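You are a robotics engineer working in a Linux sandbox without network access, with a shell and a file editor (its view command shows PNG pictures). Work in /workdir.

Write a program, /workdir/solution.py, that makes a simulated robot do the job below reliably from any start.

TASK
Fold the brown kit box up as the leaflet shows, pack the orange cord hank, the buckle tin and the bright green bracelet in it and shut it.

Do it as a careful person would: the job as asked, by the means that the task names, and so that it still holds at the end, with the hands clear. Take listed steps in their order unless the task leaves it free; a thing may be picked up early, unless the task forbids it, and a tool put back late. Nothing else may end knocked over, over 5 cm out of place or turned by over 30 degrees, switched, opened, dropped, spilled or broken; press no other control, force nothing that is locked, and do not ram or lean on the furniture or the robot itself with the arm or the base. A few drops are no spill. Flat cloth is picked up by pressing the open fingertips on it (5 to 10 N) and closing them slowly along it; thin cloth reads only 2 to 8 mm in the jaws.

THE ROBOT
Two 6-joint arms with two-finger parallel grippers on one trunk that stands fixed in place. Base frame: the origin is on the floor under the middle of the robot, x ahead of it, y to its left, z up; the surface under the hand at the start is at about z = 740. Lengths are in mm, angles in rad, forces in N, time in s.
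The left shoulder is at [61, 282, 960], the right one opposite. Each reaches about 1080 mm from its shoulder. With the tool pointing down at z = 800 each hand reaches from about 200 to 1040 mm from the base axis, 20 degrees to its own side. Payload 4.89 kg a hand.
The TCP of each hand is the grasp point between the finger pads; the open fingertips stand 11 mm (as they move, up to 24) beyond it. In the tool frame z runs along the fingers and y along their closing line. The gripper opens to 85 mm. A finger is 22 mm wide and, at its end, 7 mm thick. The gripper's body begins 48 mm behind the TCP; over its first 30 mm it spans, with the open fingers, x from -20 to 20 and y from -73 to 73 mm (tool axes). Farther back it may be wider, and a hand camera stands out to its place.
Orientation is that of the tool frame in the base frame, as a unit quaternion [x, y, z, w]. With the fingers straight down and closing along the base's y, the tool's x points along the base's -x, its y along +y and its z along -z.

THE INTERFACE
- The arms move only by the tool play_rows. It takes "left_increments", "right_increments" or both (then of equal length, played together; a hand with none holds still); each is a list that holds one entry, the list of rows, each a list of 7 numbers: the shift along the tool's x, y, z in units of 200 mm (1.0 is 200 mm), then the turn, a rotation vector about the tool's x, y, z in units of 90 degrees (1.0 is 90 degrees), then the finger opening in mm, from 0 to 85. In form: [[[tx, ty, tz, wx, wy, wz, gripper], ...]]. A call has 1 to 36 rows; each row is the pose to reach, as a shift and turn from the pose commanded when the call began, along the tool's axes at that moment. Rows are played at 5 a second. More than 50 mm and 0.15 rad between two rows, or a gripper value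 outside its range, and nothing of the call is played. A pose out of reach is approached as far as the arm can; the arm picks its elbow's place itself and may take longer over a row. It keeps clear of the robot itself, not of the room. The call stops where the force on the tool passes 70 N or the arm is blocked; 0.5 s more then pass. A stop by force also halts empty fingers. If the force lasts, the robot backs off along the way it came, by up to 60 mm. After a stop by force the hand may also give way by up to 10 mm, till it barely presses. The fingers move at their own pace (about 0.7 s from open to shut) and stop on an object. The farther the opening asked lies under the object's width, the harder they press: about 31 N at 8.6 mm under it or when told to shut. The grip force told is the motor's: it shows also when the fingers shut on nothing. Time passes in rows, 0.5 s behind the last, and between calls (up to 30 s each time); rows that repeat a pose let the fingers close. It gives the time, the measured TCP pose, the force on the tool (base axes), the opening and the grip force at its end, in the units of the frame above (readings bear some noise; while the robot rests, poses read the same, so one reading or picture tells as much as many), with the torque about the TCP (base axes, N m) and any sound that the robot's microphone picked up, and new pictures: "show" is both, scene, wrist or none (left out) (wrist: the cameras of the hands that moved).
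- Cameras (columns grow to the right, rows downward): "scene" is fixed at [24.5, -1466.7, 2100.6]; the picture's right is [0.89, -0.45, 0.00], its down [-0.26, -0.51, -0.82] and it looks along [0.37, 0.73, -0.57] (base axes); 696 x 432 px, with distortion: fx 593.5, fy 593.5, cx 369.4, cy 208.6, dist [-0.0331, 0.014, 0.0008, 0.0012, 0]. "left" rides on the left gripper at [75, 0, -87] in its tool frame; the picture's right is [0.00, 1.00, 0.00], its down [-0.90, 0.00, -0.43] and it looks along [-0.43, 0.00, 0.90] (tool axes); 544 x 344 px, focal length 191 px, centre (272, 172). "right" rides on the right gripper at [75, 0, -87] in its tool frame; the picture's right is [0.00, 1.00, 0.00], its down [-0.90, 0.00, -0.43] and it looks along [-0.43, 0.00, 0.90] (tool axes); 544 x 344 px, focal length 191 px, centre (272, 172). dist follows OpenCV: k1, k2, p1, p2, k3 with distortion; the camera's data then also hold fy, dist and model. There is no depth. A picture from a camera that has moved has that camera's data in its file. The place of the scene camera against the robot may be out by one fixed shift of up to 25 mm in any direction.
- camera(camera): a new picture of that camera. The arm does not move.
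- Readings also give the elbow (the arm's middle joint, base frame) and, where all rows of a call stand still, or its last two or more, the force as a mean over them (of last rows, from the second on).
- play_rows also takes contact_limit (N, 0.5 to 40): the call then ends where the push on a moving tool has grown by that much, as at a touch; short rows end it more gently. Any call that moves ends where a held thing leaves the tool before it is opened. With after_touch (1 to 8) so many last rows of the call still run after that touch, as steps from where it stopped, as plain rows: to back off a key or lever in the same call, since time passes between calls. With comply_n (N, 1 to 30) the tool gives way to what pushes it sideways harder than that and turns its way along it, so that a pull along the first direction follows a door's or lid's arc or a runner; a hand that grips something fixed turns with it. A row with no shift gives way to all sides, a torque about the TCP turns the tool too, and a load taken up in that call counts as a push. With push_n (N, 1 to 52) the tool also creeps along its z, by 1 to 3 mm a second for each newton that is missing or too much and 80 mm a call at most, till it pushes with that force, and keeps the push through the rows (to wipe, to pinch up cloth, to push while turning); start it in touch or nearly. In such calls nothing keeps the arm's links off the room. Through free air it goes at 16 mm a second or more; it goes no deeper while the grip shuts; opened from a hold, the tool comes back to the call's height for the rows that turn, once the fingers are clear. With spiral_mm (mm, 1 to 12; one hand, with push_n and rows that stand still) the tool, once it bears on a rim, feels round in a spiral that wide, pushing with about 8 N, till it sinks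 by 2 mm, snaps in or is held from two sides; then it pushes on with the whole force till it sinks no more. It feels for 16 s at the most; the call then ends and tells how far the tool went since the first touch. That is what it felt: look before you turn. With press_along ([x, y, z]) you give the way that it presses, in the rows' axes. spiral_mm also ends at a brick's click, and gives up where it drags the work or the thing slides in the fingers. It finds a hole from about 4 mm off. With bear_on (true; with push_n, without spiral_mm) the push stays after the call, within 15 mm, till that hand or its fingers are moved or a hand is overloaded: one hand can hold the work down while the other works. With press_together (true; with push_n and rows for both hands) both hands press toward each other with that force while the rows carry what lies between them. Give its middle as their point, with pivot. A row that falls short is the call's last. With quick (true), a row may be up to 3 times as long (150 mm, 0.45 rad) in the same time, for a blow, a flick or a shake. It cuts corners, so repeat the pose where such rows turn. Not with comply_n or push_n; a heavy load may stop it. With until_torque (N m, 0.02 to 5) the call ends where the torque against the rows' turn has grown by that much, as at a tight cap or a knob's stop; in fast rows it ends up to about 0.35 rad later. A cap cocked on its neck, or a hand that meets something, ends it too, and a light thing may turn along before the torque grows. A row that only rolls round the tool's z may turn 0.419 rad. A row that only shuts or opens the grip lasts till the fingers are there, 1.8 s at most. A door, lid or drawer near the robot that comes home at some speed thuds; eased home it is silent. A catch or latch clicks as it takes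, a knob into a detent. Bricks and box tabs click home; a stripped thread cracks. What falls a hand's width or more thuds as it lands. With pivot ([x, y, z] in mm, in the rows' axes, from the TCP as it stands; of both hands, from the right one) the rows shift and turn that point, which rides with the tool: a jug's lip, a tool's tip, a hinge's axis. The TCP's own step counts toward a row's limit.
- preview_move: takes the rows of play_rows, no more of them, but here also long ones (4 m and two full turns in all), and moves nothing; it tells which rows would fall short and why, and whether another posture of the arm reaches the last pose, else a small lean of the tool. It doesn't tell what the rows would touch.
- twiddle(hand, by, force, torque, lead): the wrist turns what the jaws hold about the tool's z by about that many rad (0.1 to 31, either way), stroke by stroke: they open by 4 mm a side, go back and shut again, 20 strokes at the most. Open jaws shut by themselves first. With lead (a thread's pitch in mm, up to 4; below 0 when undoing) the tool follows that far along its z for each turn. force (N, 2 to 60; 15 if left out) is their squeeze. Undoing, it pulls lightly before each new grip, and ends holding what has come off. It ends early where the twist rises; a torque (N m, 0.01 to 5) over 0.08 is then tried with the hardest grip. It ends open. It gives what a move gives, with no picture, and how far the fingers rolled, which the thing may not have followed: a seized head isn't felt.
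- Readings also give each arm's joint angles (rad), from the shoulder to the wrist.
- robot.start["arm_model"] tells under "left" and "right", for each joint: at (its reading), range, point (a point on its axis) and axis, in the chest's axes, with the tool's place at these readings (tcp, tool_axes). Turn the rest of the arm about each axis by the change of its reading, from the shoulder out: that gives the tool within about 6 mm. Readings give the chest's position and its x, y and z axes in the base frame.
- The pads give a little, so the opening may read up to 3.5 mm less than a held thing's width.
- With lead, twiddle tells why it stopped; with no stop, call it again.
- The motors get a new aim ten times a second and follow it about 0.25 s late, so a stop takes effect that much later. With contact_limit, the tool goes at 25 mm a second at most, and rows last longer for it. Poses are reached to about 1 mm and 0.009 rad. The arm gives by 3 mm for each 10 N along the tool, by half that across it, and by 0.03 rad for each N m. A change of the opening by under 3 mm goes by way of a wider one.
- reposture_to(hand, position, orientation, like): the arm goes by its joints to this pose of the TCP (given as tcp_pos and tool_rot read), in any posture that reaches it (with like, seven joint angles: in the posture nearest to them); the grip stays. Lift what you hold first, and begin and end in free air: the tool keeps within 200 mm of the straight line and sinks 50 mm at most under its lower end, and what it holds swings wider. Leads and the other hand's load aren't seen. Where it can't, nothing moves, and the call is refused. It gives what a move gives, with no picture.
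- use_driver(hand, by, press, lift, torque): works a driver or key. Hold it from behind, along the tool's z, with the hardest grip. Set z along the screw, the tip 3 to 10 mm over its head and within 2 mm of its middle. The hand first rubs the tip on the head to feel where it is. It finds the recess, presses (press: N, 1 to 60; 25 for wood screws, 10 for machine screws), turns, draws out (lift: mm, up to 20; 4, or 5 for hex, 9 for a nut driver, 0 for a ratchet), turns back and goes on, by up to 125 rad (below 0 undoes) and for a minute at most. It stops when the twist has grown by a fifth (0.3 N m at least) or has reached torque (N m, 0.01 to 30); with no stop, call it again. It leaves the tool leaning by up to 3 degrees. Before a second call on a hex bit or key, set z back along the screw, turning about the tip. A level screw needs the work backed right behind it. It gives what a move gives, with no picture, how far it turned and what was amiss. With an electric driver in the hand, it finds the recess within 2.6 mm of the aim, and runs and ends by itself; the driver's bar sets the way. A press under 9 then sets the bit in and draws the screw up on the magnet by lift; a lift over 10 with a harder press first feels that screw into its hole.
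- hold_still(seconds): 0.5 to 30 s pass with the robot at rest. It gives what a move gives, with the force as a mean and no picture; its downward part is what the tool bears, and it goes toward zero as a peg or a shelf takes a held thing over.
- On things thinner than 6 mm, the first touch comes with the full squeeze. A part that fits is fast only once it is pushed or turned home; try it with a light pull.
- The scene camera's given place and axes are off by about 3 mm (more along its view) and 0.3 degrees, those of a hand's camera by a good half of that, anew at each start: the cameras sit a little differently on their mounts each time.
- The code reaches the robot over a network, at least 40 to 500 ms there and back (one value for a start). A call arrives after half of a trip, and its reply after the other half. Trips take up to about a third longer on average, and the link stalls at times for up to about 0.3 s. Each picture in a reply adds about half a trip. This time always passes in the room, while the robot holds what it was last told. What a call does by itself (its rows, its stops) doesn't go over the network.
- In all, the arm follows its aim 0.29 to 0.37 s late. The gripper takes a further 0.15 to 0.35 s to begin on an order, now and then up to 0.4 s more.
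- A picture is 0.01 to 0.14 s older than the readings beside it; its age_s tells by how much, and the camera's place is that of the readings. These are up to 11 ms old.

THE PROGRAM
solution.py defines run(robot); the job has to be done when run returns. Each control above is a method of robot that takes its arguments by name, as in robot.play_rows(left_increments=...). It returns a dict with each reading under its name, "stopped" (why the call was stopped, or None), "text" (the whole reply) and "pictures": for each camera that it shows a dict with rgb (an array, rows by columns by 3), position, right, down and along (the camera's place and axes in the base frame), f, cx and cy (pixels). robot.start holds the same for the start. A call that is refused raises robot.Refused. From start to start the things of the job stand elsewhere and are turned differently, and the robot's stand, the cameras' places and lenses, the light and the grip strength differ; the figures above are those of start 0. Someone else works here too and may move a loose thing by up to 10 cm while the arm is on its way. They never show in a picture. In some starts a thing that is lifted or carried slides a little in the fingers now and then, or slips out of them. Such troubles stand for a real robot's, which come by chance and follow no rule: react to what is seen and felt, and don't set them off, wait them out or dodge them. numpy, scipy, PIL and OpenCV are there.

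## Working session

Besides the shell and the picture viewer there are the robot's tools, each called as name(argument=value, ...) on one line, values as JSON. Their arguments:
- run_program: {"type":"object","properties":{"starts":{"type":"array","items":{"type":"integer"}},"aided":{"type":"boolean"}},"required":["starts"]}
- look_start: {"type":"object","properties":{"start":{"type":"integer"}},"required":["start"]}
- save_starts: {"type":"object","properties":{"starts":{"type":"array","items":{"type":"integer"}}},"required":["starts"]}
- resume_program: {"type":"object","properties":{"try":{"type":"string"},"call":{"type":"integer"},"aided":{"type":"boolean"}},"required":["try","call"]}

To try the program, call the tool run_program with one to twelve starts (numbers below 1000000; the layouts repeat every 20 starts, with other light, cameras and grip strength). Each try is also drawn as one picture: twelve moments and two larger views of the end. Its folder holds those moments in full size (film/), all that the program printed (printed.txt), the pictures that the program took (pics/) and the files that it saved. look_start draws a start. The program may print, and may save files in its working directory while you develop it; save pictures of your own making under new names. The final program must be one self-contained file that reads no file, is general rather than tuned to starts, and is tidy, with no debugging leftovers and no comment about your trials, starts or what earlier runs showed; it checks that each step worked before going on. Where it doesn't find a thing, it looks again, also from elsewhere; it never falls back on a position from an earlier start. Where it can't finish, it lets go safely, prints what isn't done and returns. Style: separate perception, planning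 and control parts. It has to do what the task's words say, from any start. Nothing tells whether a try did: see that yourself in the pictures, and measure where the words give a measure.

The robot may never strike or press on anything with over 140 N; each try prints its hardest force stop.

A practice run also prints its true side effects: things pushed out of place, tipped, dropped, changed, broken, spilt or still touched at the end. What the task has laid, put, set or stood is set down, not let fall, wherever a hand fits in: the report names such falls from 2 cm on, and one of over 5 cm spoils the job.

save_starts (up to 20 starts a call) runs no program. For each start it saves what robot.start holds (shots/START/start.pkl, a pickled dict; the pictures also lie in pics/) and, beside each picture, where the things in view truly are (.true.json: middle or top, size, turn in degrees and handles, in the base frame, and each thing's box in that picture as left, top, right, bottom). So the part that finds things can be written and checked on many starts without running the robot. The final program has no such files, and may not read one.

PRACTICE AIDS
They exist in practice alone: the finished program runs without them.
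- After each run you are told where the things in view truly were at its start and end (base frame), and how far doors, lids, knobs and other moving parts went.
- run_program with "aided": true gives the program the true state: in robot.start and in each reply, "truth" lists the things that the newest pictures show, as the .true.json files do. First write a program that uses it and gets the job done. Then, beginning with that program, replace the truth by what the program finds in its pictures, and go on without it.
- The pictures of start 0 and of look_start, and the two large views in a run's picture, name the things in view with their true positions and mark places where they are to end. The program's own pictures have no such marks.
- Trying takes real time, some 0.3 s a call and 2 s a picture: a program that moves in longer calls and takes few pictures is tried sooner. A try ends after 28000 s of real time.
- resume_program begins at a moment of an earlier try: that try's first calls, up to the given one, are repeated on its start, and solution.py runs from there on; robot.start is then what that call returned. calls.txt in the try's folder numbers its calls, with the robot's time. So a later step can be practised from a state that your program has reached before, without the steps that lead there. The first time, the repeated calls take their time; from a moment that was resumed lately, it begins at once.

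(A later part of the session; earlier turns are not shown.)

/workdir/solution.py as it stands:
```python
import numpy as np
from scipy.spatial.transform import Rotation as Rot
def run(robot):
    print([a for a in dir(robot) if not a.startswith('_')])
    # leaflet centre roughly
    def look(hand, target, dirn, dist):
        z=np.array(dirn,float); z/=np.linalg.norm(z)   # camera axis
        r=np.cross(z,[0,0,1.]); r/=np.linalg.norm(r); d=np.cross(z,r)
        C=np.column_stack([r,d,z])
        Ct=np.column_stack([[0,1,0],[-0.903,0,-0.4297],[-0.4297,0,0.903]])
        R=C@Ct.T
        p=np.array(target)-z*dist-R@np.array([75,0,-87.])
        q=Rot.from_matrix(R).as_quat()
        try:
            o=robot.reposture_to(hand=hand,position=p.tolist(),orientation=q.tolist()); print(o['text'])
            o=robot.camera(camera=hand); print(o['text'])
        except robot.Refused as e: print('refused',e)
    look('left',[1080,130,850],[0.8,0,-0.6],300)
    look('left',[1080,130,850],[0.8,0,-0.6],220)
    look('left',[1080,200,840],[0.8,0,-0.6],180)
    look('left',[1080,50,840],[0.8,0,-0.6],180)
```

View /workdir/tmp/a.png

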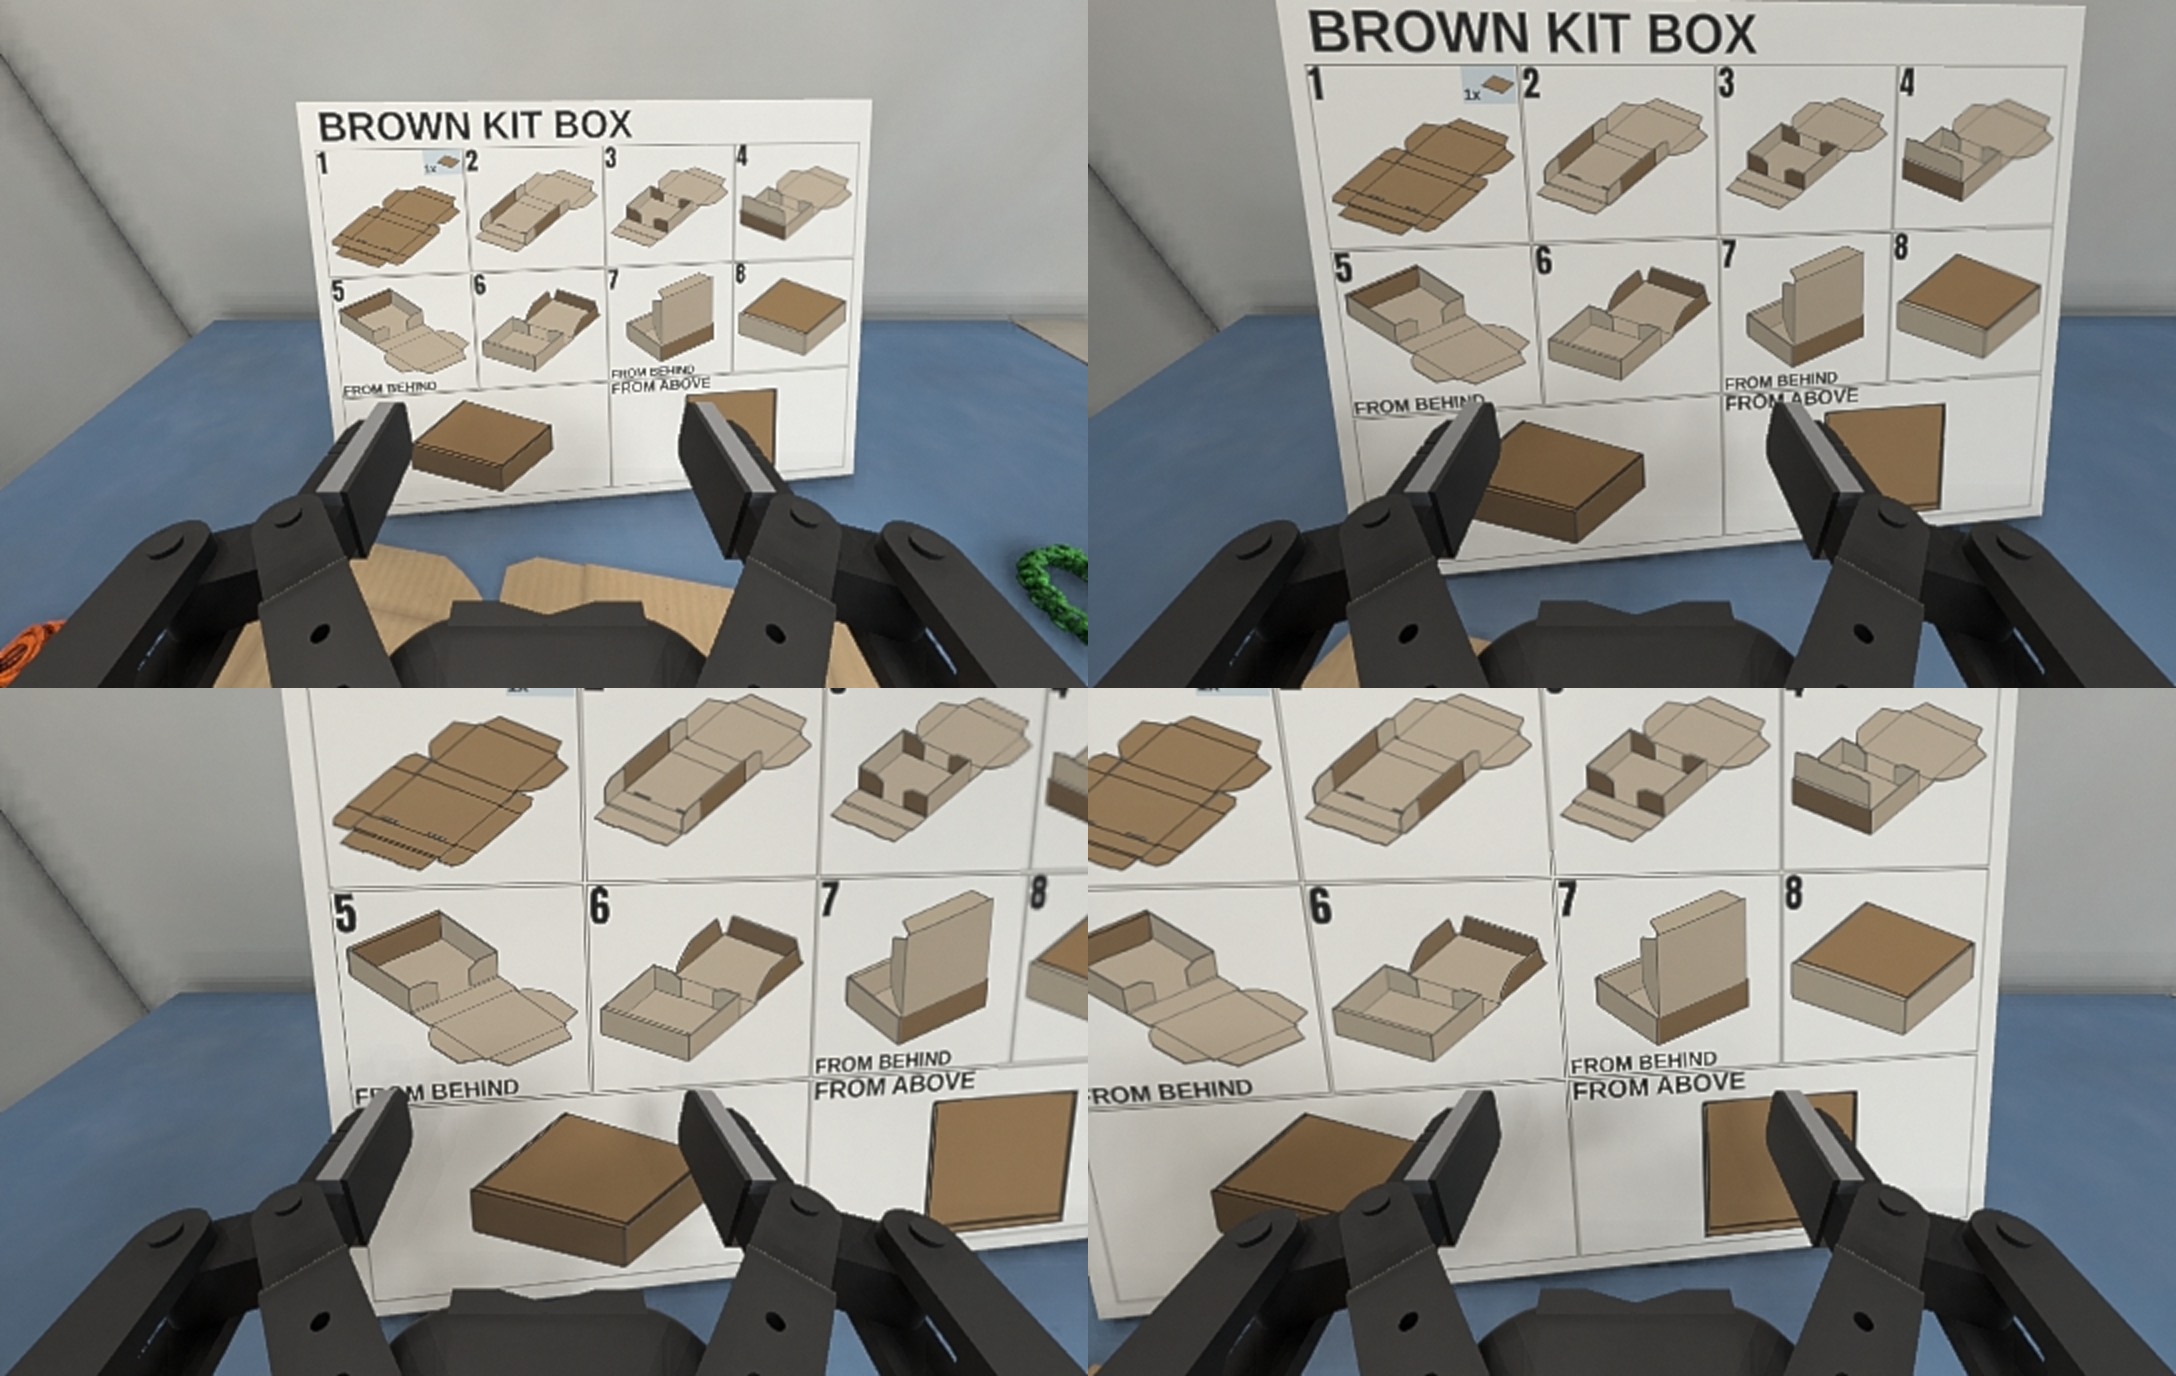

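```bash
cd /workdir; cat > tmp/geo.py <<'E'
import json,pickle,numpy as np,collections,cv2
A=collections.defaultdict(list)
for s in range(20):
    T={}
    for c in ('scene','left','right'):
        for t in json.load(open(f'shots/{s}/pics/000_{c}.true.json'))['things']: T[t['name']]=t
    b=T['brown kit box']; c=np.array(b['centre'])
    if 'brown kit box lid flap' not in T: continue
    v=np.array(T['brown kit box lid flap']['centre'])-c
    a=np.arctan2(v[1],v[0])-np.pi/2
    R=np.array([[np.cos(a),-np.sin(a),0],[np.sin(a),np.cos(a),0],[0,0,1]])
    for n,t in T.items():
        if n.startswith('brown'):
            for k in ('centre','pivot','top'):
                if k in t: A[n,k].append(R.T@(np.array(t[k])-c))
            if 'handles' in t: A[n,'handle'].append(R.T@(np.array(t['handles'][0])-c))
            if 'axis' in t: A[n,'axis'].append(R.T@np.array(t['axis']))
            if 'shut_open' in t: A[n,'so'].append(t['shut_open'])
        if n=='leaflet': print(s,t)
for k in sorted(A): print(k,len(A[k]),np.round(np.mean(A[k],0),1),np.round(np.std(A[k],0),1))
E
python3 tmp/geo.py
```

```text
('brown kit box', 'centre') 19 [0. 0. 0.] [0. 0. 0.]
('brown kit box back wall', 'axis') 18 [ 1. -0.  0.] [0. 0. 0.]
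('brown kit box back wall', 'centre') 18 [ -0.2 100.3   0. ] [0.4 0.3 0. ]
('brown kit box back wall', 'pivot') 18 [-0.1 76.6  0. ] [0.4 0.3 0. ]
('brown kit box back wall', 'so') 18 [90.  0.] [0. 0.]
('brown kit box front wall', 'axis') 14 [-1. -0.  0.] [0. 0. 0.]
('brown kit box front wall', 'centre') 14 [-1.000e-01 -1.003e+02  0.000e+00] [0.4 0.3 0. ]
('brown kit box front wall', 'pivot') 14 [ -0.1 -76.4   0. ] [0.4 0.4 0. ]
('brown kit box front wall', 'so') 14 [90.  0.] [0. 0.]
('brown kit box inner wall', 'axis') 15 [-1.  0.  0.] [0. 0. 0.]
('brown kit box inner wall', 'centre') 15 [  -0.  -153.7    0. ] [0.5 0.4 0. ]
('brown kit box inner wall', 'handle') 15 [-1.000e-01 -1.687e+02  0.000e+00] [0.4 0.4 0. ]
('brown kit box inner wall', 'pivot') 15 [-1.000e-01 -1.303e+02  0.000e+00] [0.4 0.3 0. ]
('brown kit box inner wall', 'so') 15 [90.  0.] [0. 0.]
('brown kit box inside', 'top') 19 [-0.3  1.7  2. ] [0.4 0.4 0. ]
('brown kit box left back ear', 'axis') 15 [ 1. -0.  0.] [0. 0. 0.]
('brown kit box left back ear', 'centre') 15 [-110.    99.7    0. ] [0.4 0.4 0. ]
('brown kit box left back ear', 'handle') 15 [-100.5  119.8    0. ] [0.4 0.3 0. ]
('brown kit box left back ear', 'pivot') 15 [-110.7   73.2    0. ] [0.3 0.4 0. ]
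('brown kit box left back ear', 'so') 15 [90.  0.] [0. 0.]
('brown kit box left front ear', 'axis') 16 [-1.  0.  0.] [0. 0. 0.]
('brown kit box left front ear', 'centre') 16 [-110.2 -102.4    0. ] [0.5 0.3 0. ]
('brown kit box left front ear', 'handle') 16 [-100.7 -125.1    0. ] [0.5 0.5 0. ]
('brown kit box left front ear', 'pivot') 16 [-110.9  -73.4    0. ] [0.4 0.4 0. ]
('brown kit box left front ear', 'so') 16 [90.  0.] [0. 0.]
('brown kit box left lid wing', 'axis') 16 [0. 1. 0.] [0. 0. 0.]
('brown kit box left lid wing', 'centre') 16 [-99.9 198.3   0. ] [0.4 0.3 0. ]
('brown kit box left lid wing', 'handle') 16 [-113.1  209.     0. ] [0.4 0.3 0. ]
('brown kit box left lid wing', 'pivot') 16 [-82.1 195.2   0. ] [0.4 0.3 0. ]
('brown kit box left lid wing', 'so') 16 [90.  0.] [0. 0.]
('brown kit box left side', 'axis') 15 [0. 1. 0.] [0. 0. 0.]
('brown kit box left side', 'centre') 15 [-110.3   -0.     0. ] [0.4 0.4 0. ]
('brown kit box left side', 'pivot') 15 [-86.5  -0.    0. ] [0.4 0.4 0. ]
('brown kit box left side', 'so') 15 [90.  0.] [0. 0.]
('brown kit box lid', 'axis') 18 [ 1. -0.  0.] [0. 0. 0.]
('brown kit box lid', 'centre') 18 [-1.000e-01  1.952e+02  0.000e+00] [0.3 0.4 0. ]
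('brown kit box lid', 'pivot') 18 [1.000e-01 1.237e+02 0.000e+00] [0.3 0.4 0. ]
('brown kit box lid', 'so') 18 [90.  0.] [0. 0.]
('brown kit box lid flap', 'axis') 19 [ 1. -0.  0.] [0. 0. 0.]
('brown kit box lid flap', 'centre') 19 [  0.  285.8   0. ] [0.  0.5 0. ]
('brown kit box lid flap', 'handle') 19 [-1.000e-01  2.977e+02  0.000e+00] [0.3 0.4 0. ]
('brown kit box lid flap', 'pivot') 19 [  0.  266.6   0. ] [0.4 0.4 0. ]
('brown kit box lid flap', 'so') 19 [90.  0.] [0. 0.]
('brown kit box right back ear', 'axis') 9 [1. 0. 0.] [0. 0. 0.]
('brown kit box right back ear', 'centre') 9 [109.8  99.7   0. ] [0.3 0.4 0. ]
('brown kit box right back ear', 'handle') 9 [105.6 119.7   0. ] [0.4 0.3 0. ]
('brown kit box right back ear', 'pivot') 9 [110.7  73.2   0. ] [0.4 0.4 0. ]
('brown kit box right back ear', 'so') 9 [90.  0.] [0. 0.]
('brown kit box right front ear', 'axis') 11 [-1.  0.  0.] [0. 0. 0.]
('brown kit box right front ear', 'centre') 11 [ 109.9 -102.3    0. ] [0.4 0.4 0. ]
('brown kit box right front ear', 'handle') 11 [ 105.6 -125.2    0. ] [0.4 0.4 0. ]
('brown kit box right front ear', 'pivot') 11 [110.6 -73.1   0. ] [0.4 0.4 0. ]
('brown kit box right front ear', 'so') 11 [90.  0.] [0. 0.]
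('brown kit box right lid wing', 'axis') 12 [ 0. -1.  0.] [0. 0. 0.]
('brown kit box right lid wing', 'centre') 12 [100.1 198.2   0. ] [0.2 0.4 0. ]
('brown kit box right lid wing', 'handle') 12 [112.9 209.1   0. ] [0.5 0.5 0. ]
('brown kit box right lid wing', 'pivot') 12 [ 82.  195.4   0. ] [0.4 0.5 0. ]
('brown kit box right lid wing', 'so') 12 [90.  0.] [0. 0.]
('brown kit box right side', 'axis') 6 [ 0. -1.  0.] [0. 0. 0.]
('brown kit box right side', 'centre') 6 [110.1   0.3   0. ] [0.3 0.3 0. ]
('brown kit box right side', 'pivot') 6 [86.4  0.3  0. ] [0.4 0.4 0. ]
('brown kit box right side', 'so') 6 [90.  0.] [0. 0.]
('brown kit box wall top', 'axis') 15 [-1.  0.  0.] [0. 0. 0.]
('brown kit box wall top', 'centre') 15 [-1.000e-01 -1.271e+02  0.000e+00] [0.5 0.4 0. ]
('brown kit box wall top', 'pivot') 15 [  -0.  -123.5    0. ] [0.4 0.4 0. ]
('brown kit box wall top', 'so') 15 [90.  0.] [0. 0.]
```

View /workdir/runs/002_start0/film.png

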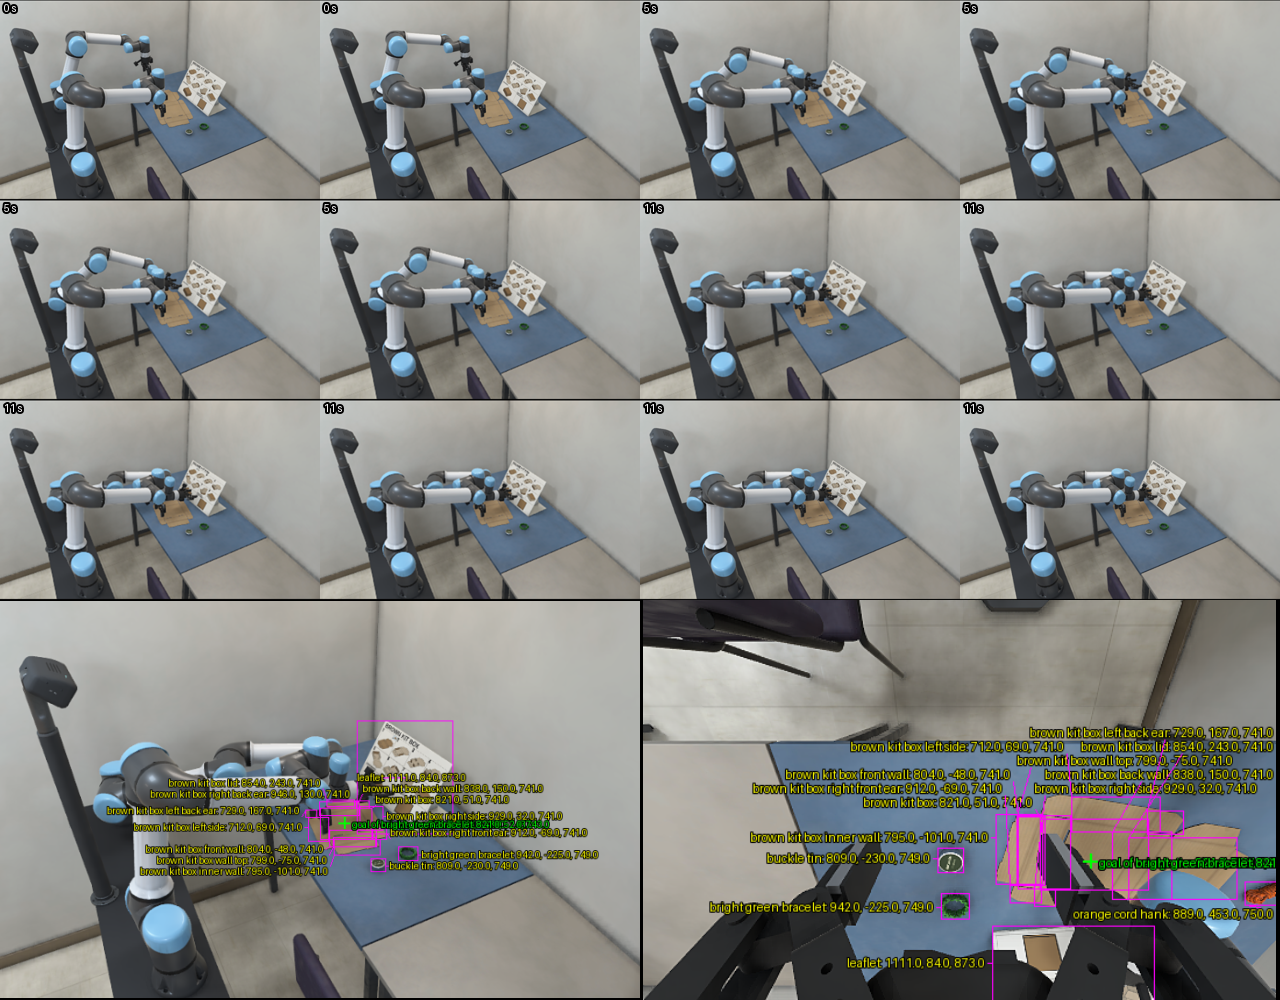

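```bash
cd /workdir; pip list 2>/dev/null; mkdir -p dev; cat > dev/lib0.py <<'E'
import numpy as np, time
from scipy.spatial.transform import Rotation as Rot
np.set_printoptions(precision=1,suppress=True,linewidth=200)
HANDS=('left','right')
def unit(v):
    v=np.array(v,float); return v/np.linalg.norm(v)
def rotv(v): return Rot.from_rotvec(v).as_matrix()
def rz(deg): return rotv([0,0,np.radians(deg)])
def frame(z,x):
    z=unit(z); x=np.array(x,float); x=unit(x-z*(x@z)); return np.column_stack([x,np.cross(z,x),z])
class Rig:
    def __init__(s,robot):
        s.r=robot; s.last=robot.start; s.cmd={}; s.grip={}
        for h in HANDS:
            s.sync(h); s.grip[h]=min(85.,max(0.,s.last[h+'_gripper_width']))
            if s.grip[h]<3: s.grip[h]=0.
        s.T={}; s.note(s.last)
    def note(s,o):
        for t in o.get('truth') or []: s.T[t['name'].replace('brown kit box ','').replace('brown kit box','box')]=t
    def pose(s,h): return np.array(s.last[h+'_tcp_pos'],float),Rot.from_quat(s.last[h+'_tool_rot']).as_matrix()
    def force(s,h): return np.array(s.last[h+'_wrist_force'])
    def sync(s,h): s.cmd[h]=s.pose(h)
    def interp(s,h,wps,step,ang):
        p,R=s.cmd[h]; g=s.grip[h]; out=[]
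        for w in wps:
            p1=p if w[0] is None else np.array(w[0],float); R1=R if w[1] is None else w[1]; g1=g if len(w)<3 or w[2] is None else w[2]
            rv=Rot.from_matrix(R.T@R1).as_rotvec()
            n=max(1,int(np.ceil(max(np.linalg.norm(p1-p)/step,np.linalg.norm(rv)/ang)-1e-6)))
            for i in range(1,n+1): out.append((p+(p1-p)*i/n,R@rotv(rv*i/n),g1))
            p,R,g=p1,R1,g1
        return out
    def move(s,step=45,ang=0.14,show=None,kw={},**paths):
        seq={h:s.interp(h,w,step,ang) for h,w in paths.items()}
        n=max(len(v) for v in seq.values())
        for h in seq: seq[h]+= [seq[h][-1]]*(n-len(seq[h]))
        for i in range(0,n,36):
            a={}
            for h in seq:
                p0,R0=s.cmd[h]
                a[h+'_increments']=[[[*(R0.T@(p-p0)/200).tolist(),*(Rot.from_matrix(R0.T@R).as_rotvec()/(np.pi/2)).tolist(),float(g)] for p,R,g in seq[h][i:i+36]]]
            if show and i+36>=n: a['show']=show
            o=s.r.play_rows(**a,**kw); s.last=o; s.note(o)
            for h in seq:
                p,R,g=seq[h][i:i+36][-1]; s.cmd[h]=(p,R); s.grip[h]=g
            if o['stopped']:
                print('  stopped:',o['stopped'])
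                for h in seq: s.sync(h)
                break
            if 'push_n' in kw or 'comply_n' in kw:
                for h in seq: s.sync(h)
        head=o['text'].split('clock:')[0].strip()
        if head: print('  text:',head[:400])
        return o
    def cam(s,c):
        o=s.r.camera(camera=c); s.note(o); s.last={**s.last,**o}; return o
    def rep(s,tag=''):
        print(tag,'t',s.last['clock'],' | '.join(f"{h[0]} p{s.pose(h)[0]} e{s.pose(h)[0]-s.cmd[h][0]} F{s.force(h)} w{s.last[h+'_gripper_width']}" for h in HANDS))
    def angles(s,tag=''):
        now={t['name'].replace('brown kit box ','').replace('brown kit box','box'):t for t in s.last.get('truth') or []}
        print(tag,{k:t['now'] for k,t in now.items() if 'now' in t and abs(t['now'])>0.5}, [(t['centre'],t['yaw'],t['tilt']) for k,t in now.items() if k=='box'])
    def boxframe(s):
        b=s.T['box']; c=np.array(b['centre'],float); c[2]=740
        return c,rz(b['yaw'])
E
cat > dev/e1.py <<'E'
def run(robot):
    g=Rig(robot); c,B=g.boxframe(); print(c,B)
    W=lambda u,v,z: c+B@np.array([u,v,z],float)
    D=lambda u,v,z: B@np.array([u,v,z],float)
    down=frame([0,0,-1],D(-1,0,0))
    # left: hold base; right: probe table beside the far side
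    RL=frame(D(0,-0.4,-1),D(-1,0,0))
    g.move(left=[(W(-40,50,120),RL,0)],right=[(W(150,-40,120),down,0)],show='both'); g.rep('above')
    g.move(right=[(W(150,-40,35),down,0)]); g.rep('35')
    o=g.move(right=[(W(150,-40,15),down,0)],step=2,kw=dict(contact_limit=3)); g.rep('touch'); print(o['text'])
    z0=g.pose('right')[0][2]-740
    g.move(right=[(W(150,-40,z0+1),down,0)]); g.rep('up1')
    g.move(right=[(W(150,-40,z0+0.5),down,0)]); g.rep('up.5')
    g.move(right=[(W(150,-40,z0),down,0)]); g.rep('up0')
    g.move(right=[(W(150,-40,z0-1),down,0)]); g.rep('-1')
    g.move(right=[(W(150,-40,z0-2),down,0)]); g.rep('-2')
    g.move(right=[(W(150,-40,z0+1),down,0)]); g.rep('up1')
    g.move(left=[(W(-40,50,35),RL,0)]); g.rep('L35')
    o=g.move(left=[(None,None,0)]*6,kw=dict(push_n=15,bear_on=True)); g.rep('bear'); print(o['text'])
    for u in (147,146,145,144,143,142):
        g.move(right=[(W(u,-40,z0+1),down,0)]); g.rep('u%d'%u)
    r=142-11-86.5
    for a in (5,10,20,30):
        t=np.radians(a)
        g.move(right=[(W(86.5+11+r*np.cos(t),-40,z0+1+r*np.sin(t)),down,0)],step=2,show='both'); g.rep('a%d'%a); g.angles()
E
cat dev/lib0.py dev/e1.py > solution.py
```

```text
(no output)
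```

run_program(starts=[9], aided=true)

```text
start 9: the program ran to its end; ended at 33 s after 21 calls; force stops 0; side effects: kit box is still touched; picture: runs/003_start9/film.png
truly, at the start (base frame, mm): brown kit box middle [739.0, 11.0, 741.0], turned -2.0 degrees; orange cord hank middle [923.0, 377.0, 750.0], turned -96.0 degrees; brown kit box inside top [739.0, 13.0, 743.0], turned -2.0 degrees; buckle tin middle [711.0, -232.0, 749.0], turned 122.0 degrees; bright green bracelet middle [937.0, -300.0, 749.0], turned 91.0 degrees; brown kit box inner wall middle [734.0, -142.0, 741.0], turned to 0.0 degrees (shut 90.0, open 0.0); brown kit box wall top middle [734.0, -116.0, 741.0], turned to -0.0 degrees (shut 90.0, open 0.0); brown kit box left back ear middle [633.0, 115.0, 741.0], turned to 0.0 degrees (shut 90.0, open 0.0); brown kit box left front ear middle [625.0, -87.0, 741.0], turned to -0.0 degrees (shut 90.0, open 0.0); brown kit box front wall middle [735.0, -89.0, 741.0], turned to -0.0 degrees (shut 90.0, open 0.0); brown kit box left lid wing middle [647.0, 213.0, 741.0], turned to 0.0 degrees (shut 90.0, open 0.0); brown kit box left side middle [629.0, 15.0, 741.0], turned to 0.0 degrees (shut 90.0, open 0.0); brown kit box lid middle [746.0, 206.0, 741.0], turned to 0.0 degrees (shut 90.0, open 0.0); brown kit box back wall middle [743.0, 111.0, 741.0], turned to -0.0 degrees (shut 90.0, open 0.0); brown kit box right front ear middle [845.0, -95.0, 741.0], turned to -0.0 degrees (shut 90.0, open 0.0); brown kit box lid flap middle [750.0, 297.0, 741.0], turned to 0.0 degrees (shut 90.0, open 0.0)
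truly, at the end (base frame, mm): brown kit box middle [739.0, 9.0, 741.0], turned -2.0 degrees; orange cord hank middle [923.0, 377.0, 750.0], turned -96.0 degrees; brown kit box inside top [739.0, 11.0, 743.0], turned -2.0 degrees; buckle tin middle [711.0, -232.0, 749.0], turned 122.0 degrees; bright green bracelet middle [937.0, -300.0, 749.0], turned 91.0 degrees; brown kit box right side middle [849.0, 4.0, 742.0], turned to 0.2 degrees (shut 90.0, open 0.0); brown kit box back wall middle [743.0, 109.0, 741.0], turned to 0.1 degrees (shut 90.0, open 0.0); brown kit box right front ear middle [845.0, -98.0, 742.0], turned to -0.0 degrees (shut 90.0, open 0.0); brown kit box left side middle [629.0, 14.0, 742.0], turned to 0.1 degrees (shut 90.0, open 0.0); brown kit box left back ear middle [634.0, 113.0, 742.0], turned to 0.1 degrees (shut 90.0, open 0.0); brown kit box right back ear middle [853.0, 104.0, 742.0], turned to 0.0 degrees (shut 90.0, open 0.0); brown kit box front wall middle [735.0, -91.0, 742.0], turned to -0.0 degrees (shut 90.0, open 0.0); brown kit box lid middle [748.0, 204.0, 742.0], turned to -0.1 degrees (shut 90.0, open 0.0); brown kit box left front ear middle [625.0, -89.0, 742.0], turned to -0.0 degrees (shut 90.0, open 0.0); brown kit box left lid wing middle [648.0, 211.0, 742.0], turned to 0.0 degrees (shut 90.0, open 0.0); brown kit box wall top middle [734.0, -118.0, 742.0], turned to -0.0 degrees (shut 90.0, open 0.0)
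truly, parts that move: brown kit box inner wall turns from 90 (shut) to 0 (open) degrees: 0 at the start, 0 to 0 on the way, 0 at the end; brown kit box wall top turns from 90 (shut) to 0 (open) degrees: -0 at the start, -0 to -0 on the way, -0 at the end; brown kit box left back ear turns from 90 (shut) to 0 (open) degrees: 0 at the start, 0 to 0.1 on the way, 0.1 at the end; brown kit box left front ear turns from 90 (shut) to 0 (open) degrees: -0 at the start, -0 to -0 on the way, -0 at the end; brown kit box front wall turns from 90 (shut) to 0 (open) degrees: -0 at the start, -0 to -0 on the way, -0 at the end; brown kit box left lid wing turns from 90 (shut) to 0 (open) degrees: 0 at the start, 0 to 0 on the way, 0 at the end; brown kit box left side turns from 90 (shut) to 0 (open) degrees: 0 at the start, 0 to 0.1 on the way, 0.1 at the end; brown kit box lid turns from 90 (shut) to 0 (open) degrees: 0 at the start, -0.1 to 0 on the way, -0.1 at the end
 ] e[-0.2 -0.2  0. ] F[0.  0.2 0. ] w0.2
clock: 17.7
left_tcp_pos: [703.1, 55.1, 765.4]
left_tool_rot: [0.018, 0.982, -0.19, -0.002]
left_wrist_force: [-1.1, 4.6, 14.3]
left_mean force: [-1.19, 3.07, 9.7]
left_still pressing with: 15
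left_torque: [0.02, 0.01, -0.02]
left_gripper_width: 0.1
left_finger_force: 25.2
left_joint angles: [0.209, 0.806, 0.0, 1.531, 2.409, 1.196, 0.187]
left_elbow: [358.3, 348.0, 1253.2]
right_tcp_pos: [887.3, -34.4, 765.0]
right_tool_rot: [0.018, 1.0, 0.002, 0.003]
right_wrist_force: [0.0, 0.2, 0.0]
right_mean force: [0.02, 0.17, 0.07]
right_torque: [-0.03, -0.02, 0.0]
right_gripper_width: 0.2
right_finger_force: 25.1
right_joint angles: [0.288, 1.335, 0.0, 0.372, 1.712, 1.569, 0.325]
right_elbow: [452.1, -294.8, 1060.0]
left joints allow a turn about the tool's z of: [3.142, -2.793]
chest position: [-0.3, 0.2, 960.1]
chest axes: [[1.0, 0.0, 0.0004], [0.0, 1.0, -0.0001], [-0.0004, 0.0001, 1.0]]
u147 t 18.9 l p[703.2  55.1 765.4] e[0.1 0.  0. ] F[-1.6  3.6 14.1] w0.1 | r p[884.4 -34.  764.8] e[-0.1  0.1 -0.2] F[ 0.2  0.8 -0.2] w0.2
u146 t 20.1 l p[703.2  55.1 765.4] e[0.1 0.  0. ] F[-1.4  3.8 13.8] w0.1 | r p[884.5 -34.  765. ] e[1.  0.1 0. ] F[ 0.6  0.1 -0.6] w0.2
u145 t 21.2 l p[703.2  55.  765.4] e[ 0.1 -0.1  0. ] F[-1.5  3.  14.5] w0.1 | r p[882.8 -34.2 765.5] e[ 0.3 -0.2  0.5] F[0.1 0.9 0.4] w0.2
u144 t 22.4 l p[703.2  55.  765.4] e[ 0.1 -0.1  0. ] F[-1.5  3.8 13.8] w0.1 | r p[882.5 -34.2 765.1] e[ 1.  -0.2  0.1] F[ 2.2 -1.4 -0.1] w0.2
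u143 t 23.6 l p[703.1  54.9 765.3] e[ 0.  -0.2 -0.1] F[-1.8  3.2 14.1] w0.1 | r p[882.4 -34.8 765.8] e[ 1.9 -0.8  0.8] F[4.7 0.5 0.5] w0.2
u142 t 24.8 l p[703.   54.7 765.3] e[-0.1 -0.4 -0.1] F[-2.9  3.  14.9] w0.1 | r p[881.9 -35.3 765.8] e[ 2.4 -1.4  0.8] F[ 5.7 -1.4  0.4] w0.2
a5 t 26.2 l p[702.9  54.6 765.3] e[-0.2 -0.5 -0.1] F[-3.4  2.7 14.7] w0.1 | r p[881.4 -35.6 768.8] e[ 2.1 -1.7 -0.1] F[ 6.2 -1.8 -1.4] w0.2
 {'right side': 4.5} [([739.0, 9.0, 741.0], -2.0, 0)]
a10 t 27.9 l p[702.8  54.6 765.3] e[-0.3 -0.5 -0.1] F[-2.7  3.  13.6] w0.1 | r p[879.6 -34.1 773.3] e[ 0.8 -0.2  0.6] F[-0.5  0.2 -0.1] w0.2
 {} [([739.0, 9.0, 741.0], -2.0, 0)]
a20 t 30.1 l p[702.9  54.6 765.3] e[-0.2 -0.5 -0.1] F[-2.2  2.5 13.7] w0.1 | r p[876.5 -34.  780.3] e[-0.3 -0.2  0.1] F[-0.4  0.3 -0.5] w0.2
 {} [([739.0, 9.0, 741.0], -2.0, 0)]
a30 t 32.2 l p[702.9  54.6 765.3] e[-0.2 -0.5 -0.1] F[-2.5  2.2 14.4] w0.1 | r p[873.6 -34.  787.5] e[ 0.  -0.3  0.2] F[ 0.   0.5 -0.2] w0.2
 {} [([739.0, 9.0, 741.0], -2.0, 0)]
```

```bash
cd /workdir; d=$(ls -d runs/* | tail -1); grep -v -E '^(left_|right_|chest|clock)' $d/printed.txt
```

```text
[739.  11. 740.] [[ 1.  0.  0.]
 [-0.  1. -0.]
 [-0.  0.  1.]]
above t 2.6 l p[702.2  60.6 859. ] e[ 1.4 -1.8 -1. ] F[-0.6  0.4  0.1] w0.1 | r p[886.9 -31.4 862. ] e[-0.6  2.8  2. ] F[-0.2 -0.1  0.6] w0.2
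35 t 4.5 l p[702.   60.1 859.1] e[ 1.2 -2.3 -0.9] F[-0.4  1.1 -0.2] w0.1 | r p[886.6 -33.3 776.5] e[-0.9  0.9  1.5] F[-1.4 -0.2  0.6] w0.2
  stopped: stopped in row 8 (right hand): the force on the tool changed by as much as was asked; the commanded pose now lies on the row's line, as far along as the tool got
touch t 7.0 l p[702.   60.1 859. ] e[ 1.2 -2.3 -1. ] F[0.2 0.7 0.5] w0.1 | r p[887. -34. 764.] e[0. 0. 0.] F[0.4 0.5 0.4] w0.2
right joints allow a turn about the tool's z of: [2.618, -3.316]
stopped in row 8 (right hand): the force on the tool changed by as much as was asked; the commanded pose now lies on the row's line, as far along as the tool got
up1 t 8.2 l p[702.1  60.2 859. ] e[ 1.3 -2.2 -1. ] F[-0.3  0.7  0.6] w0.1 | r p[887.9 -34.3 764.9] e[ 0.4 -0.1 -0.1] F[ 0.1  0.3 -0.2] w0.2
up.5 t 9.4 l p[702.   60.2 859. ] e[ 1.2 -2.2 -1. ] F[ 1.  -0.4 -0.5] w0.1 | r p[887.8 -34.4 764.9] e[ 0.3 -0.2  0.4] F[ 0.3 -0.9  0. ] w0.2
up0 t 10.6 l p[702.   60.2 859. ] e[ 1.2 -2.2 -1. ] F[ 0.  -0.1 -0.3] w0.1 | r p[887.7 -34.5 763.9] e[ 0.2 -0.3 -0.1] F[ 0.2  0.4 -0.1] w0.2
-1 t 11.8 l p[702.   60.2 859.1] e[ 1.2 -2.2 -0.9] F[-0.1 -0.9 -0.2] w0.1 | r p[887.7 -34.5 763.9] e[ 0.2 -0.3  0.9] F[ 0.6 -0.8  1.5] w0.2
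-2 t 12.9 l p[701.9  60.2 859.1] e[ 1.1 -2.2 -0.9] F[0.  0.8 0.2] w0.1 | r p[887.7 -34.5 763.9] e[ 0.2 -0.3  1.9] F[-1.4  0.2  4.1] w0.2
up1 t 14.1 l p[702.   60.1 859. ] e[ 1.2 -2.3 -1. ] F[-0.7  0.7  0.3] w0.1 | r p[887.6 -34.5 764.7] e[ 0.1 -0.3 -0.3] F[0.7 0.2 0. ] w0.2
L35 t 15.5 l p[701.7  59.7 774.6] e[ 0.9 -2.7 -0.4] F[-0.6  0.1  0.2] w0.1 | r p[887.6 -34.4 764.7] e[ 0.1 -0.2 -0.3] F[0.6 0.5 0.5] w0.2
bear t 17.7 l p[703.1  55.1 765.4] e[0. 0. 0.] F[-1.1  4.6 14.3] w0.1 | r p[887.3 -34.4 765. ] e[-0.2 -0.2  0. ] F[0.  0.2 0. ] w0.2
left joints allow a turn about the tool's z of: [3.142, -2.793]
u147 t 18.9 l p[703.2  55.1 765.4] e[0.1 0.  0. ] F[-1.6  3.6 14.1] w0.1 | r p[884.4 -34.  764.8] e[-0.1  0.1 -0.2] F[ 0.2  0.8 -0.2] w0.2
u146 t 20.1 l p[703.2  55.1 765.4] e[0.1 0.  0. ] F[-1.4  3.8 13.8] w0.1 | r p[884.5 -34.  765. ] e[1.  0.1 0. ] F[ 0.6  0.1 -0.6] w0.2
u145 t 21.2 l p[703.2  55.  765.4] e[ 0.1 -0.1  0. ] F[-1.5  3.  14.5] w0.1 | r p[882.8 -34.2 765.5] e[ 0.3 -0.2  0.5] F[0.1 0.9 0.4] w0.2
u144 t 22.4 l p[703.2  55.  765.4] e[ 0.1 -0.1  0. ] F[-1.5  3.8 13.8] w0.1 | r p[882.5 -34.2 765.1] e[ 1.  -0.2  0.1] F[ 2.2 -1.4 -0.1] w0.2
u143 t 23.6 l p[703.1  54.9 765.3] e[ 0.  -0.2 -0.1] F[-1.8  3.2 14.1] w0.1 | r p[882.4 -34.8 765.8] e[ 1.9 -0.8  0.8] F[4.7 0.5 0.5] w0.2
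u142 t 24.8 l p[703.   54.7 765.3] e[-0.1 -0.4 -0.1] F[-2.9  3.  14.9] w0.1 | r p[881.9 -35.3 765.8] e[ 2.4 -1.4  0.8] F[ 5.7 -1.4  0.4] w0.2
a5 t 26.2 l p[702.9  54.6 765.3] e[-0.2 -0.5 -0.1] F[-3.4  2.7 14.7] w0.1 | r p[881.4 -35.6 768.8] e[ 2.1 -1.7 -0.1] F[ 6.2 -1.8 -1.4] w0.2
 {'right side': 4.5} [([739.0, 9.0, 741.0], -2.0, 0)]
a10 t 27.9 l p[702.8  54.6 765.3] e[-0.3 -0.5 -0.1] F[-2.7  3.  13.6] w0.1 | r p[879.6 -34.1 773.3] e[ 0.8 -0.2  0.6] F[-0.5  0.2 -0.1] w0.2
 {} [([739.0, 9.0, 741.0], -2.0, 0)]
a20 t 30.1 l p[702.9  54.6 765.3] e[-0.2 -0.5 -0.1] F[-2.2  2.5 13.7] w0.1 | r p[876.5 -34.  780.3] e[-0.3 -0.2  0.1] F[-0.4  0.3 -0.5] w0.2
 {} [([739.0, 9.0, 741.0], -2.0, 0)]
a30 t 32.2 l p[702.9  54.6 765.3] e[-0.2 -0.5 -0.1] F[-2.5  2.2 14.4] w0.1 | r p[873.6 -34.  787.5] e[ 0.  -0.3  0.2] F[ 0.   0.5 -0.2] w0.2
 {} [([739.0, 9.0, 741.0], -2.0, 0)]
```

```bash
cd /workdir; sed -i "s/        if head: print('  text:',head\[:400\])/        head=' '.join(l for l in head.split('\\\\n') if 'joints allow' not in l and 'stopped in row' not in l)\n        if head: print('  text:',head[:400])/" dev/lib0.py; cat > dev/e2.py <<'E'
def run(robot):
    g=Rig(robot); c,B=g.boxframe()
    W=lambda u,v,z: c+B@np.array([u,v,z],float)
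    D=lambda u,v,z: B@np.array([u,v,z],float)
    down=frame([0,0,-1],D(-1,0,0))
    RH=frame(D(0,0.6,-1),D(0,-1,0))
    def tip(p,R): return p-R[:,2]*24
    g.move(right=[(tip(W(30,-40,100),RH),RH,0)],left=[(tip(W(-155,40,100),down),down,0)]); g.rep('above')
    g.move(right=[(tip(W(30,-40,14),RH),RH,0)],left=[(tip(W(-155,40,10),down),down,0)],step=20); g.rep('low')
    o=g.move(right=[(None,None,0)]*6,kw=dict(push_n=20,bear_on=True)); g.rep('bear')
    def L(u,z): return (tip(W(u,40,z),down),down,0)
    def arc(r,a0,a1,dz=0,n=6): return [L(-86.5-11-r*np.cos(t),dz+r*np.sin(t)) for t in np.radians(np.linspace(a0,a1,n))]
    for amax,r in ((10,44),(20,44),(35,44)):
        g.move(left=[L(-155,10),L(-152,-0.7)],step=10); g.rep('table')
        g.move(left=[L(-86.5-11-r,-0.7)],step=3); g.rep('pushed')
        g.move(left=arc(r,0,amax,-0.7)); g.rep('arc%d'%amax)
        g.cam('left'); g.angles('held')
        g.move(left=[(g.cmd['left'][0]+D(-15,0,0),None)],show='both'); g.rep('off'); g.angles('free')
    for u,z in ((-125,15),(-115,20),(-105,25),(-98,30)):
        if u==-125: g.move(left=[L(-155,10),L(-152,0.5),L(-140,0.5)],step=10)
        g.move(left=[L(u,z)],step=4,show='both'); g.rep('push'); g.angles('held')
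        g.move(left=[L(-150,z)],step=20,show='both'); g.rep('off'); g.angles('free')
    for u,z in ((-80,30),(-70,25),(-60,22),(-52,15),(-50,9)):
        g.move(left=[L(-100,35),L(u-5,35),L(u,z)],step=8,show='both'); g.rep('push'); g.angles('held')
        g.move(left=[L(u,40),L(-120,60),L(-150,40)],step=20,show='both'); g.rep('off'); g.angles('free')
    robot.hold_still(seconds=20); g.cam('left'); g.angles('after 20 s')
E
cat dev/lib0.py dev/e2.py > solution.py
```

```text
(no output)
```

run_program(starts=[0], aided=true)

```text
start 0: the program ran to its end; ended at 102 s after 39 calls; force stops 0; side effects: kit box is still touched; picture: runs/004_start0/film.png
truly, at the start (base frame, mm): brown kit box middle [821.0, 51.0, 741.0], turned -10.0 degrees; orange cord hank middle [889.0, 453.0, 750.0], turned -51.0 degrees; brown kit box inside top [821.0, 52.0, 743.0], turned -10.0 degrees; buckle tin middle [809.0, -230.0, 749.0], turned 167.0 degrees; bright green bracelet middle [942.0, -225.0, 749.0], turned -32.0 degrees; brown kit box left lid wing middle [756.0, 263.0, 741.0], turned to 0.0 degrees (shut 90.0, open 0.0); brown kit box left back ear middle [729.0, 167.0, 741.0], turned to 0.0 degrees (shut 90.0, open 0.0); brown kit box lid middle [854.0, 243.0, 741.0], turned to 0.0 degrees (shut 90.0, open 0.0); brown kit box lid flap middle [869.0, 332.0, 741.0], turned to 0.0 degrees (shut 90.0, open 0.0); brown kit box back wall middle [838.0, 150.0, 741.0], turned to -0.0 degrees (shut 90.0, open 0.0); brown kit box left front ear middle [695.0, -32.0, 741.0], turned to -0.0 degrees (shut 90.0, open 0.0); brown kit box left side middle [712.0, 69.0, 741.0], turned to 0.0 degrees (shut 90.0, open 0.0); brown kit box inner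 wall middle [795.0, -101.0, 741.0], turned to 0.0 degrees (shut 90.0, open 0.0); brown kit box right lid wing middle [953.0, 229.0, 741.0], turned to 0.0 degrees (shut 90.0, open 0.0); brown kit box wall top middle [799.0, -75.0, 741.0], turned to -0.0 degrees (shut 90.0, open 0.0); brown kit box front wall middle [804.0, -48.0, 741.0], turned to -0.0 degrees (shut 90.0, open 0.0)
truly, at the end (base frame, mm): brown kit box middle [831.0, 56.0, 741.0], turned -12.0 degrees; orange cord hank middle [889.0, 453.0, 750.0], turned -51.0 degrees; brown kit box inside top [831.0, 57.0, 743.0], turned -12.0 degrees; buckle tin middle [809.0, -230.0, 749.0], turned 167.0 degrees; bright green bracelet middle [942.0, -225.0, 749.0], turned -32.0 degrees; brown kit box front wall middle [810.0, -42.0, 742.0], turned to 0.1 degrees (shut 90.0, open 0.0); brown kit box left side middle [723.0, 78.0, 742.0], turned to 0.0 degrees (shut 90.0, open 0.0); brown kit box wall top middle [804.0, -69.0, 742.0], turned to -0.0 degrees (shut 90.0, open 0.0); brown kit box right side middle [939.0, 33.0, 742.0], turned to 0.1 degrees (shut 90.0, open 0.0); brown kit box right front ear middle [917.0, -67.0, 742.0], turned to 0.0 degrees (shut 90.0, open 0.0); brown kit box left back ear middle [744.0, 176.0, 742.0], turned to 0.1 degrees (shut 90.0, open 0.0); brown kit box inner wall middle [799.0, -95.0, 742.0], turned to -0.0 degrees (shut 90.0, open 0.0); brown kit box left front ear middle [702.0, -22.0, 742.0], turned to 0.0 degrees (shut 90.0, open 0.0); brown kit box back wall middle [851.0, 154.0, 741.0], turned to 0.0 degrees (shut 90.0, open 0.0); brown kit box right back ear middle [959.0, 130.0, 742.0], turned to 0.1 degrees (shut 90.0, open 0.0); brown kit box left lid wing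 middle [774.0, 270.0, 742.0], turned to 0.0 degrees (shut 90.0, open 0.0)
truly, parts that move: brown kit box left lid wing turns from 90 (shut) to 0 (open) degrees: 0 at the start, 0 to 0.1 on the way, 0 at the end; brown kit box left back ear turns from 90 (shut) to 0 (open) degrees: 0 at the start, 0 to 0.1 on the way, 0.1 at the end; brown kit box lid turns from 90 (shut) to 0 (open) degrees: 0 at the start, 0 to 0 on the way, -0 at the end; brown kit box lid flap turns from 90 (shut) to 0 (open) degrees: 0 at the start, 0 to 0 on the way, 0 at the end; brown kit box back wall turns from 90 (shut) to 0 (open) degrees: -0 at the start, -0 to -0 on the way, 0 at the end; brown kit box left front ear turns from 90 (shut) to 0 (open) degrees: -0 at the start, -0 to -0 on the way, 0 at the end; brown kit box left side turns from 90 (shut) to 0 (open) degrees: 0 at the start, 0 to 13.7 on the way, 0 at the end; brown kit box inner wall turns from 90 (shut) to 0 (open) degrees: 0 at the start, 0 to 0 on the way, -0 at the end
   4.6 768.7] e[2.6 1.9 0. ] F[ 5.5 -3.2 21.8] w0.0
held {} [([832.0, 55.0, 741.0], -12.0, 0)]
off t 43.7 l p[679.5 116.6 788.9] e[-0.7  0.2 -0.1] F[-0.1  0.4 -0.7] w0.0 | r p[847.1   4.7 768.7] e[2.6 2.  0. ] F[ 3.8 -3.7 21.2] w0.0
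free {} [([832.0, 55.0, 741.0], -12.0, 0)]
push t 47.6 l p[731.7 107.1 794. ] e[ 0.3 -0.3  0. ] F[ 0.  -0.2  0.1] w0.0 | r p[847.    4.7 768.7] e[2.5 2.  0. ] F[ 4.4 -3.4 20.7] w0.0
held {} [([831.0, 55.0, 741.0], -12.0, 0)]
off t 49.3 l p[681.1 116.4 794. ] e[ 0.9 -0.   0. ] F[-0.3  0.   0.5] w0.0 | r p[847.    4.8 768.7] e[2.5 2.1 0. ] F[ 4.7 -3.8 21.1] w0.0
free {} [([831.0, 55.0, 741.0], -12.0, 0)]
push t 52.4 l p[749.4 104.  794.9] e[ 0.2 -0.3  0.9] F[0.2 0.3 0.3] w0.0 | r p[846.9   4.8 768.7] e[2.4 2.1 0. ] F[ 4.  -3.2 20.3] w0.0
held {} [([831.0, 55.0, 741.0], -12.0, 0)]
off t 54.6 l p[679.5 114.9 803.9] e[-0.7 -1.5 -0.1] F[0.2 0.1 0.3] w0.0 | r p[846.9   4.9 768.7] e[2.4 2.2 0. ] F[ 4.5 -2.6 20.3] w0.0
free {} [([831.0, 55.0, 741.0], -12.0, 0)]
push t 58.3 l p[759.3 102.2 790. ] e[ 0.3 -0.3  1. ] F[-0.2 -0.2  0.6] w0.0 | r p[846.8   4.9 768.7] e[2.3 2.2 0. ] F[ 4.  -2.6 21.9] w0.0
held {} [([831.0, 55.0, 741.0], -12.0, 0)]
off t 60.6 l p[681.2 116.3 805.2] e[ 1.  -0.1  1.2] F[0.1 0.6 0. ] w0.0 | r p[846.9   4.9 768.4] e[ 2.4  2.2 -0.3] F[ 3.9 -3.7 20.6] w0.0
free {} [([831.0, 55.0, 741.0], -12.0, 0)]
push t 64.5 l p[768.9 101.1 786.3] e[0.  0.3 0.3] F[-0.6 -0.7 -0.3] w0.0 | r p[846.9   4.9 768.4] e[ 2.4  2.2 -0.3] F[ 3.6 -3.3 20.8] w0.0
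held {} [([831.0, 55.0, 741.0], -12.0, 0)]
off t 66.9 l p[680.8 116.8 805.5] e[0.6 0.4 1.5] F[-0.5  0.   0.5] w0.0 | r p[846.8   4.9 768.4] e[ 2.3  2.2 -0.3] F[ 2.5 -2.4 21.8] w0.0
free {} [([831.0, 55.0, 741.0], -12.0, 0)]
push t 71.2 l p[776.5  99.5 778.9] e[-0.2  0.1 -0.1] F[0.1 0.4 0.4] w0.0 | r p[846.8   5.  768.4] e[ 2.3  2.3 -0.3] F[ 3.5 -2.9 20.7] w0.0
held {} [([831.0, 55.0, 741.0], -12.0, 0)]
off t 73.9 l p[680.7 116.8 804.7] e[0.5 0.4 0.7] F[0.1 0.2 0.2] w0.0 | r p[846.7   5.  768.4] e[ 2.2  2.3 -0.3] F[ 2.4 -1.9 20.9] w0.0
free {} [([831.0, 55.0, 741.0], -12.0, 0)]
push t 78.4 l p[778.9  99.  773. ] e[ 0.2 -0.1  0. ] F[ 0.7 -0.1  0.2] w0.0 | r p[846.7   5.1 768.4] e[ 2.2  2.4 -0.3] F[ 2.7 -2.1 21.1] w0.0
held {} [([831.0, 55.0, 741.0], -12.0, 0)]
off t 81.1 l p[679.6 116.  804.6] e[-0.6 -0.4  0.6] F[ 0.2 -0.5 -0.1] w0.0 | r p[846.6   5.1 768.4] e[ 2.1  2.4 -0.3] F[ 2.8 -2.7 21.7] w0.0
free {} [([831.0, 55.0, 741.0], -12.0, 0)]
after 20 s {} [([831.0, 56.0, 741.0], -12.0, 0)]
```

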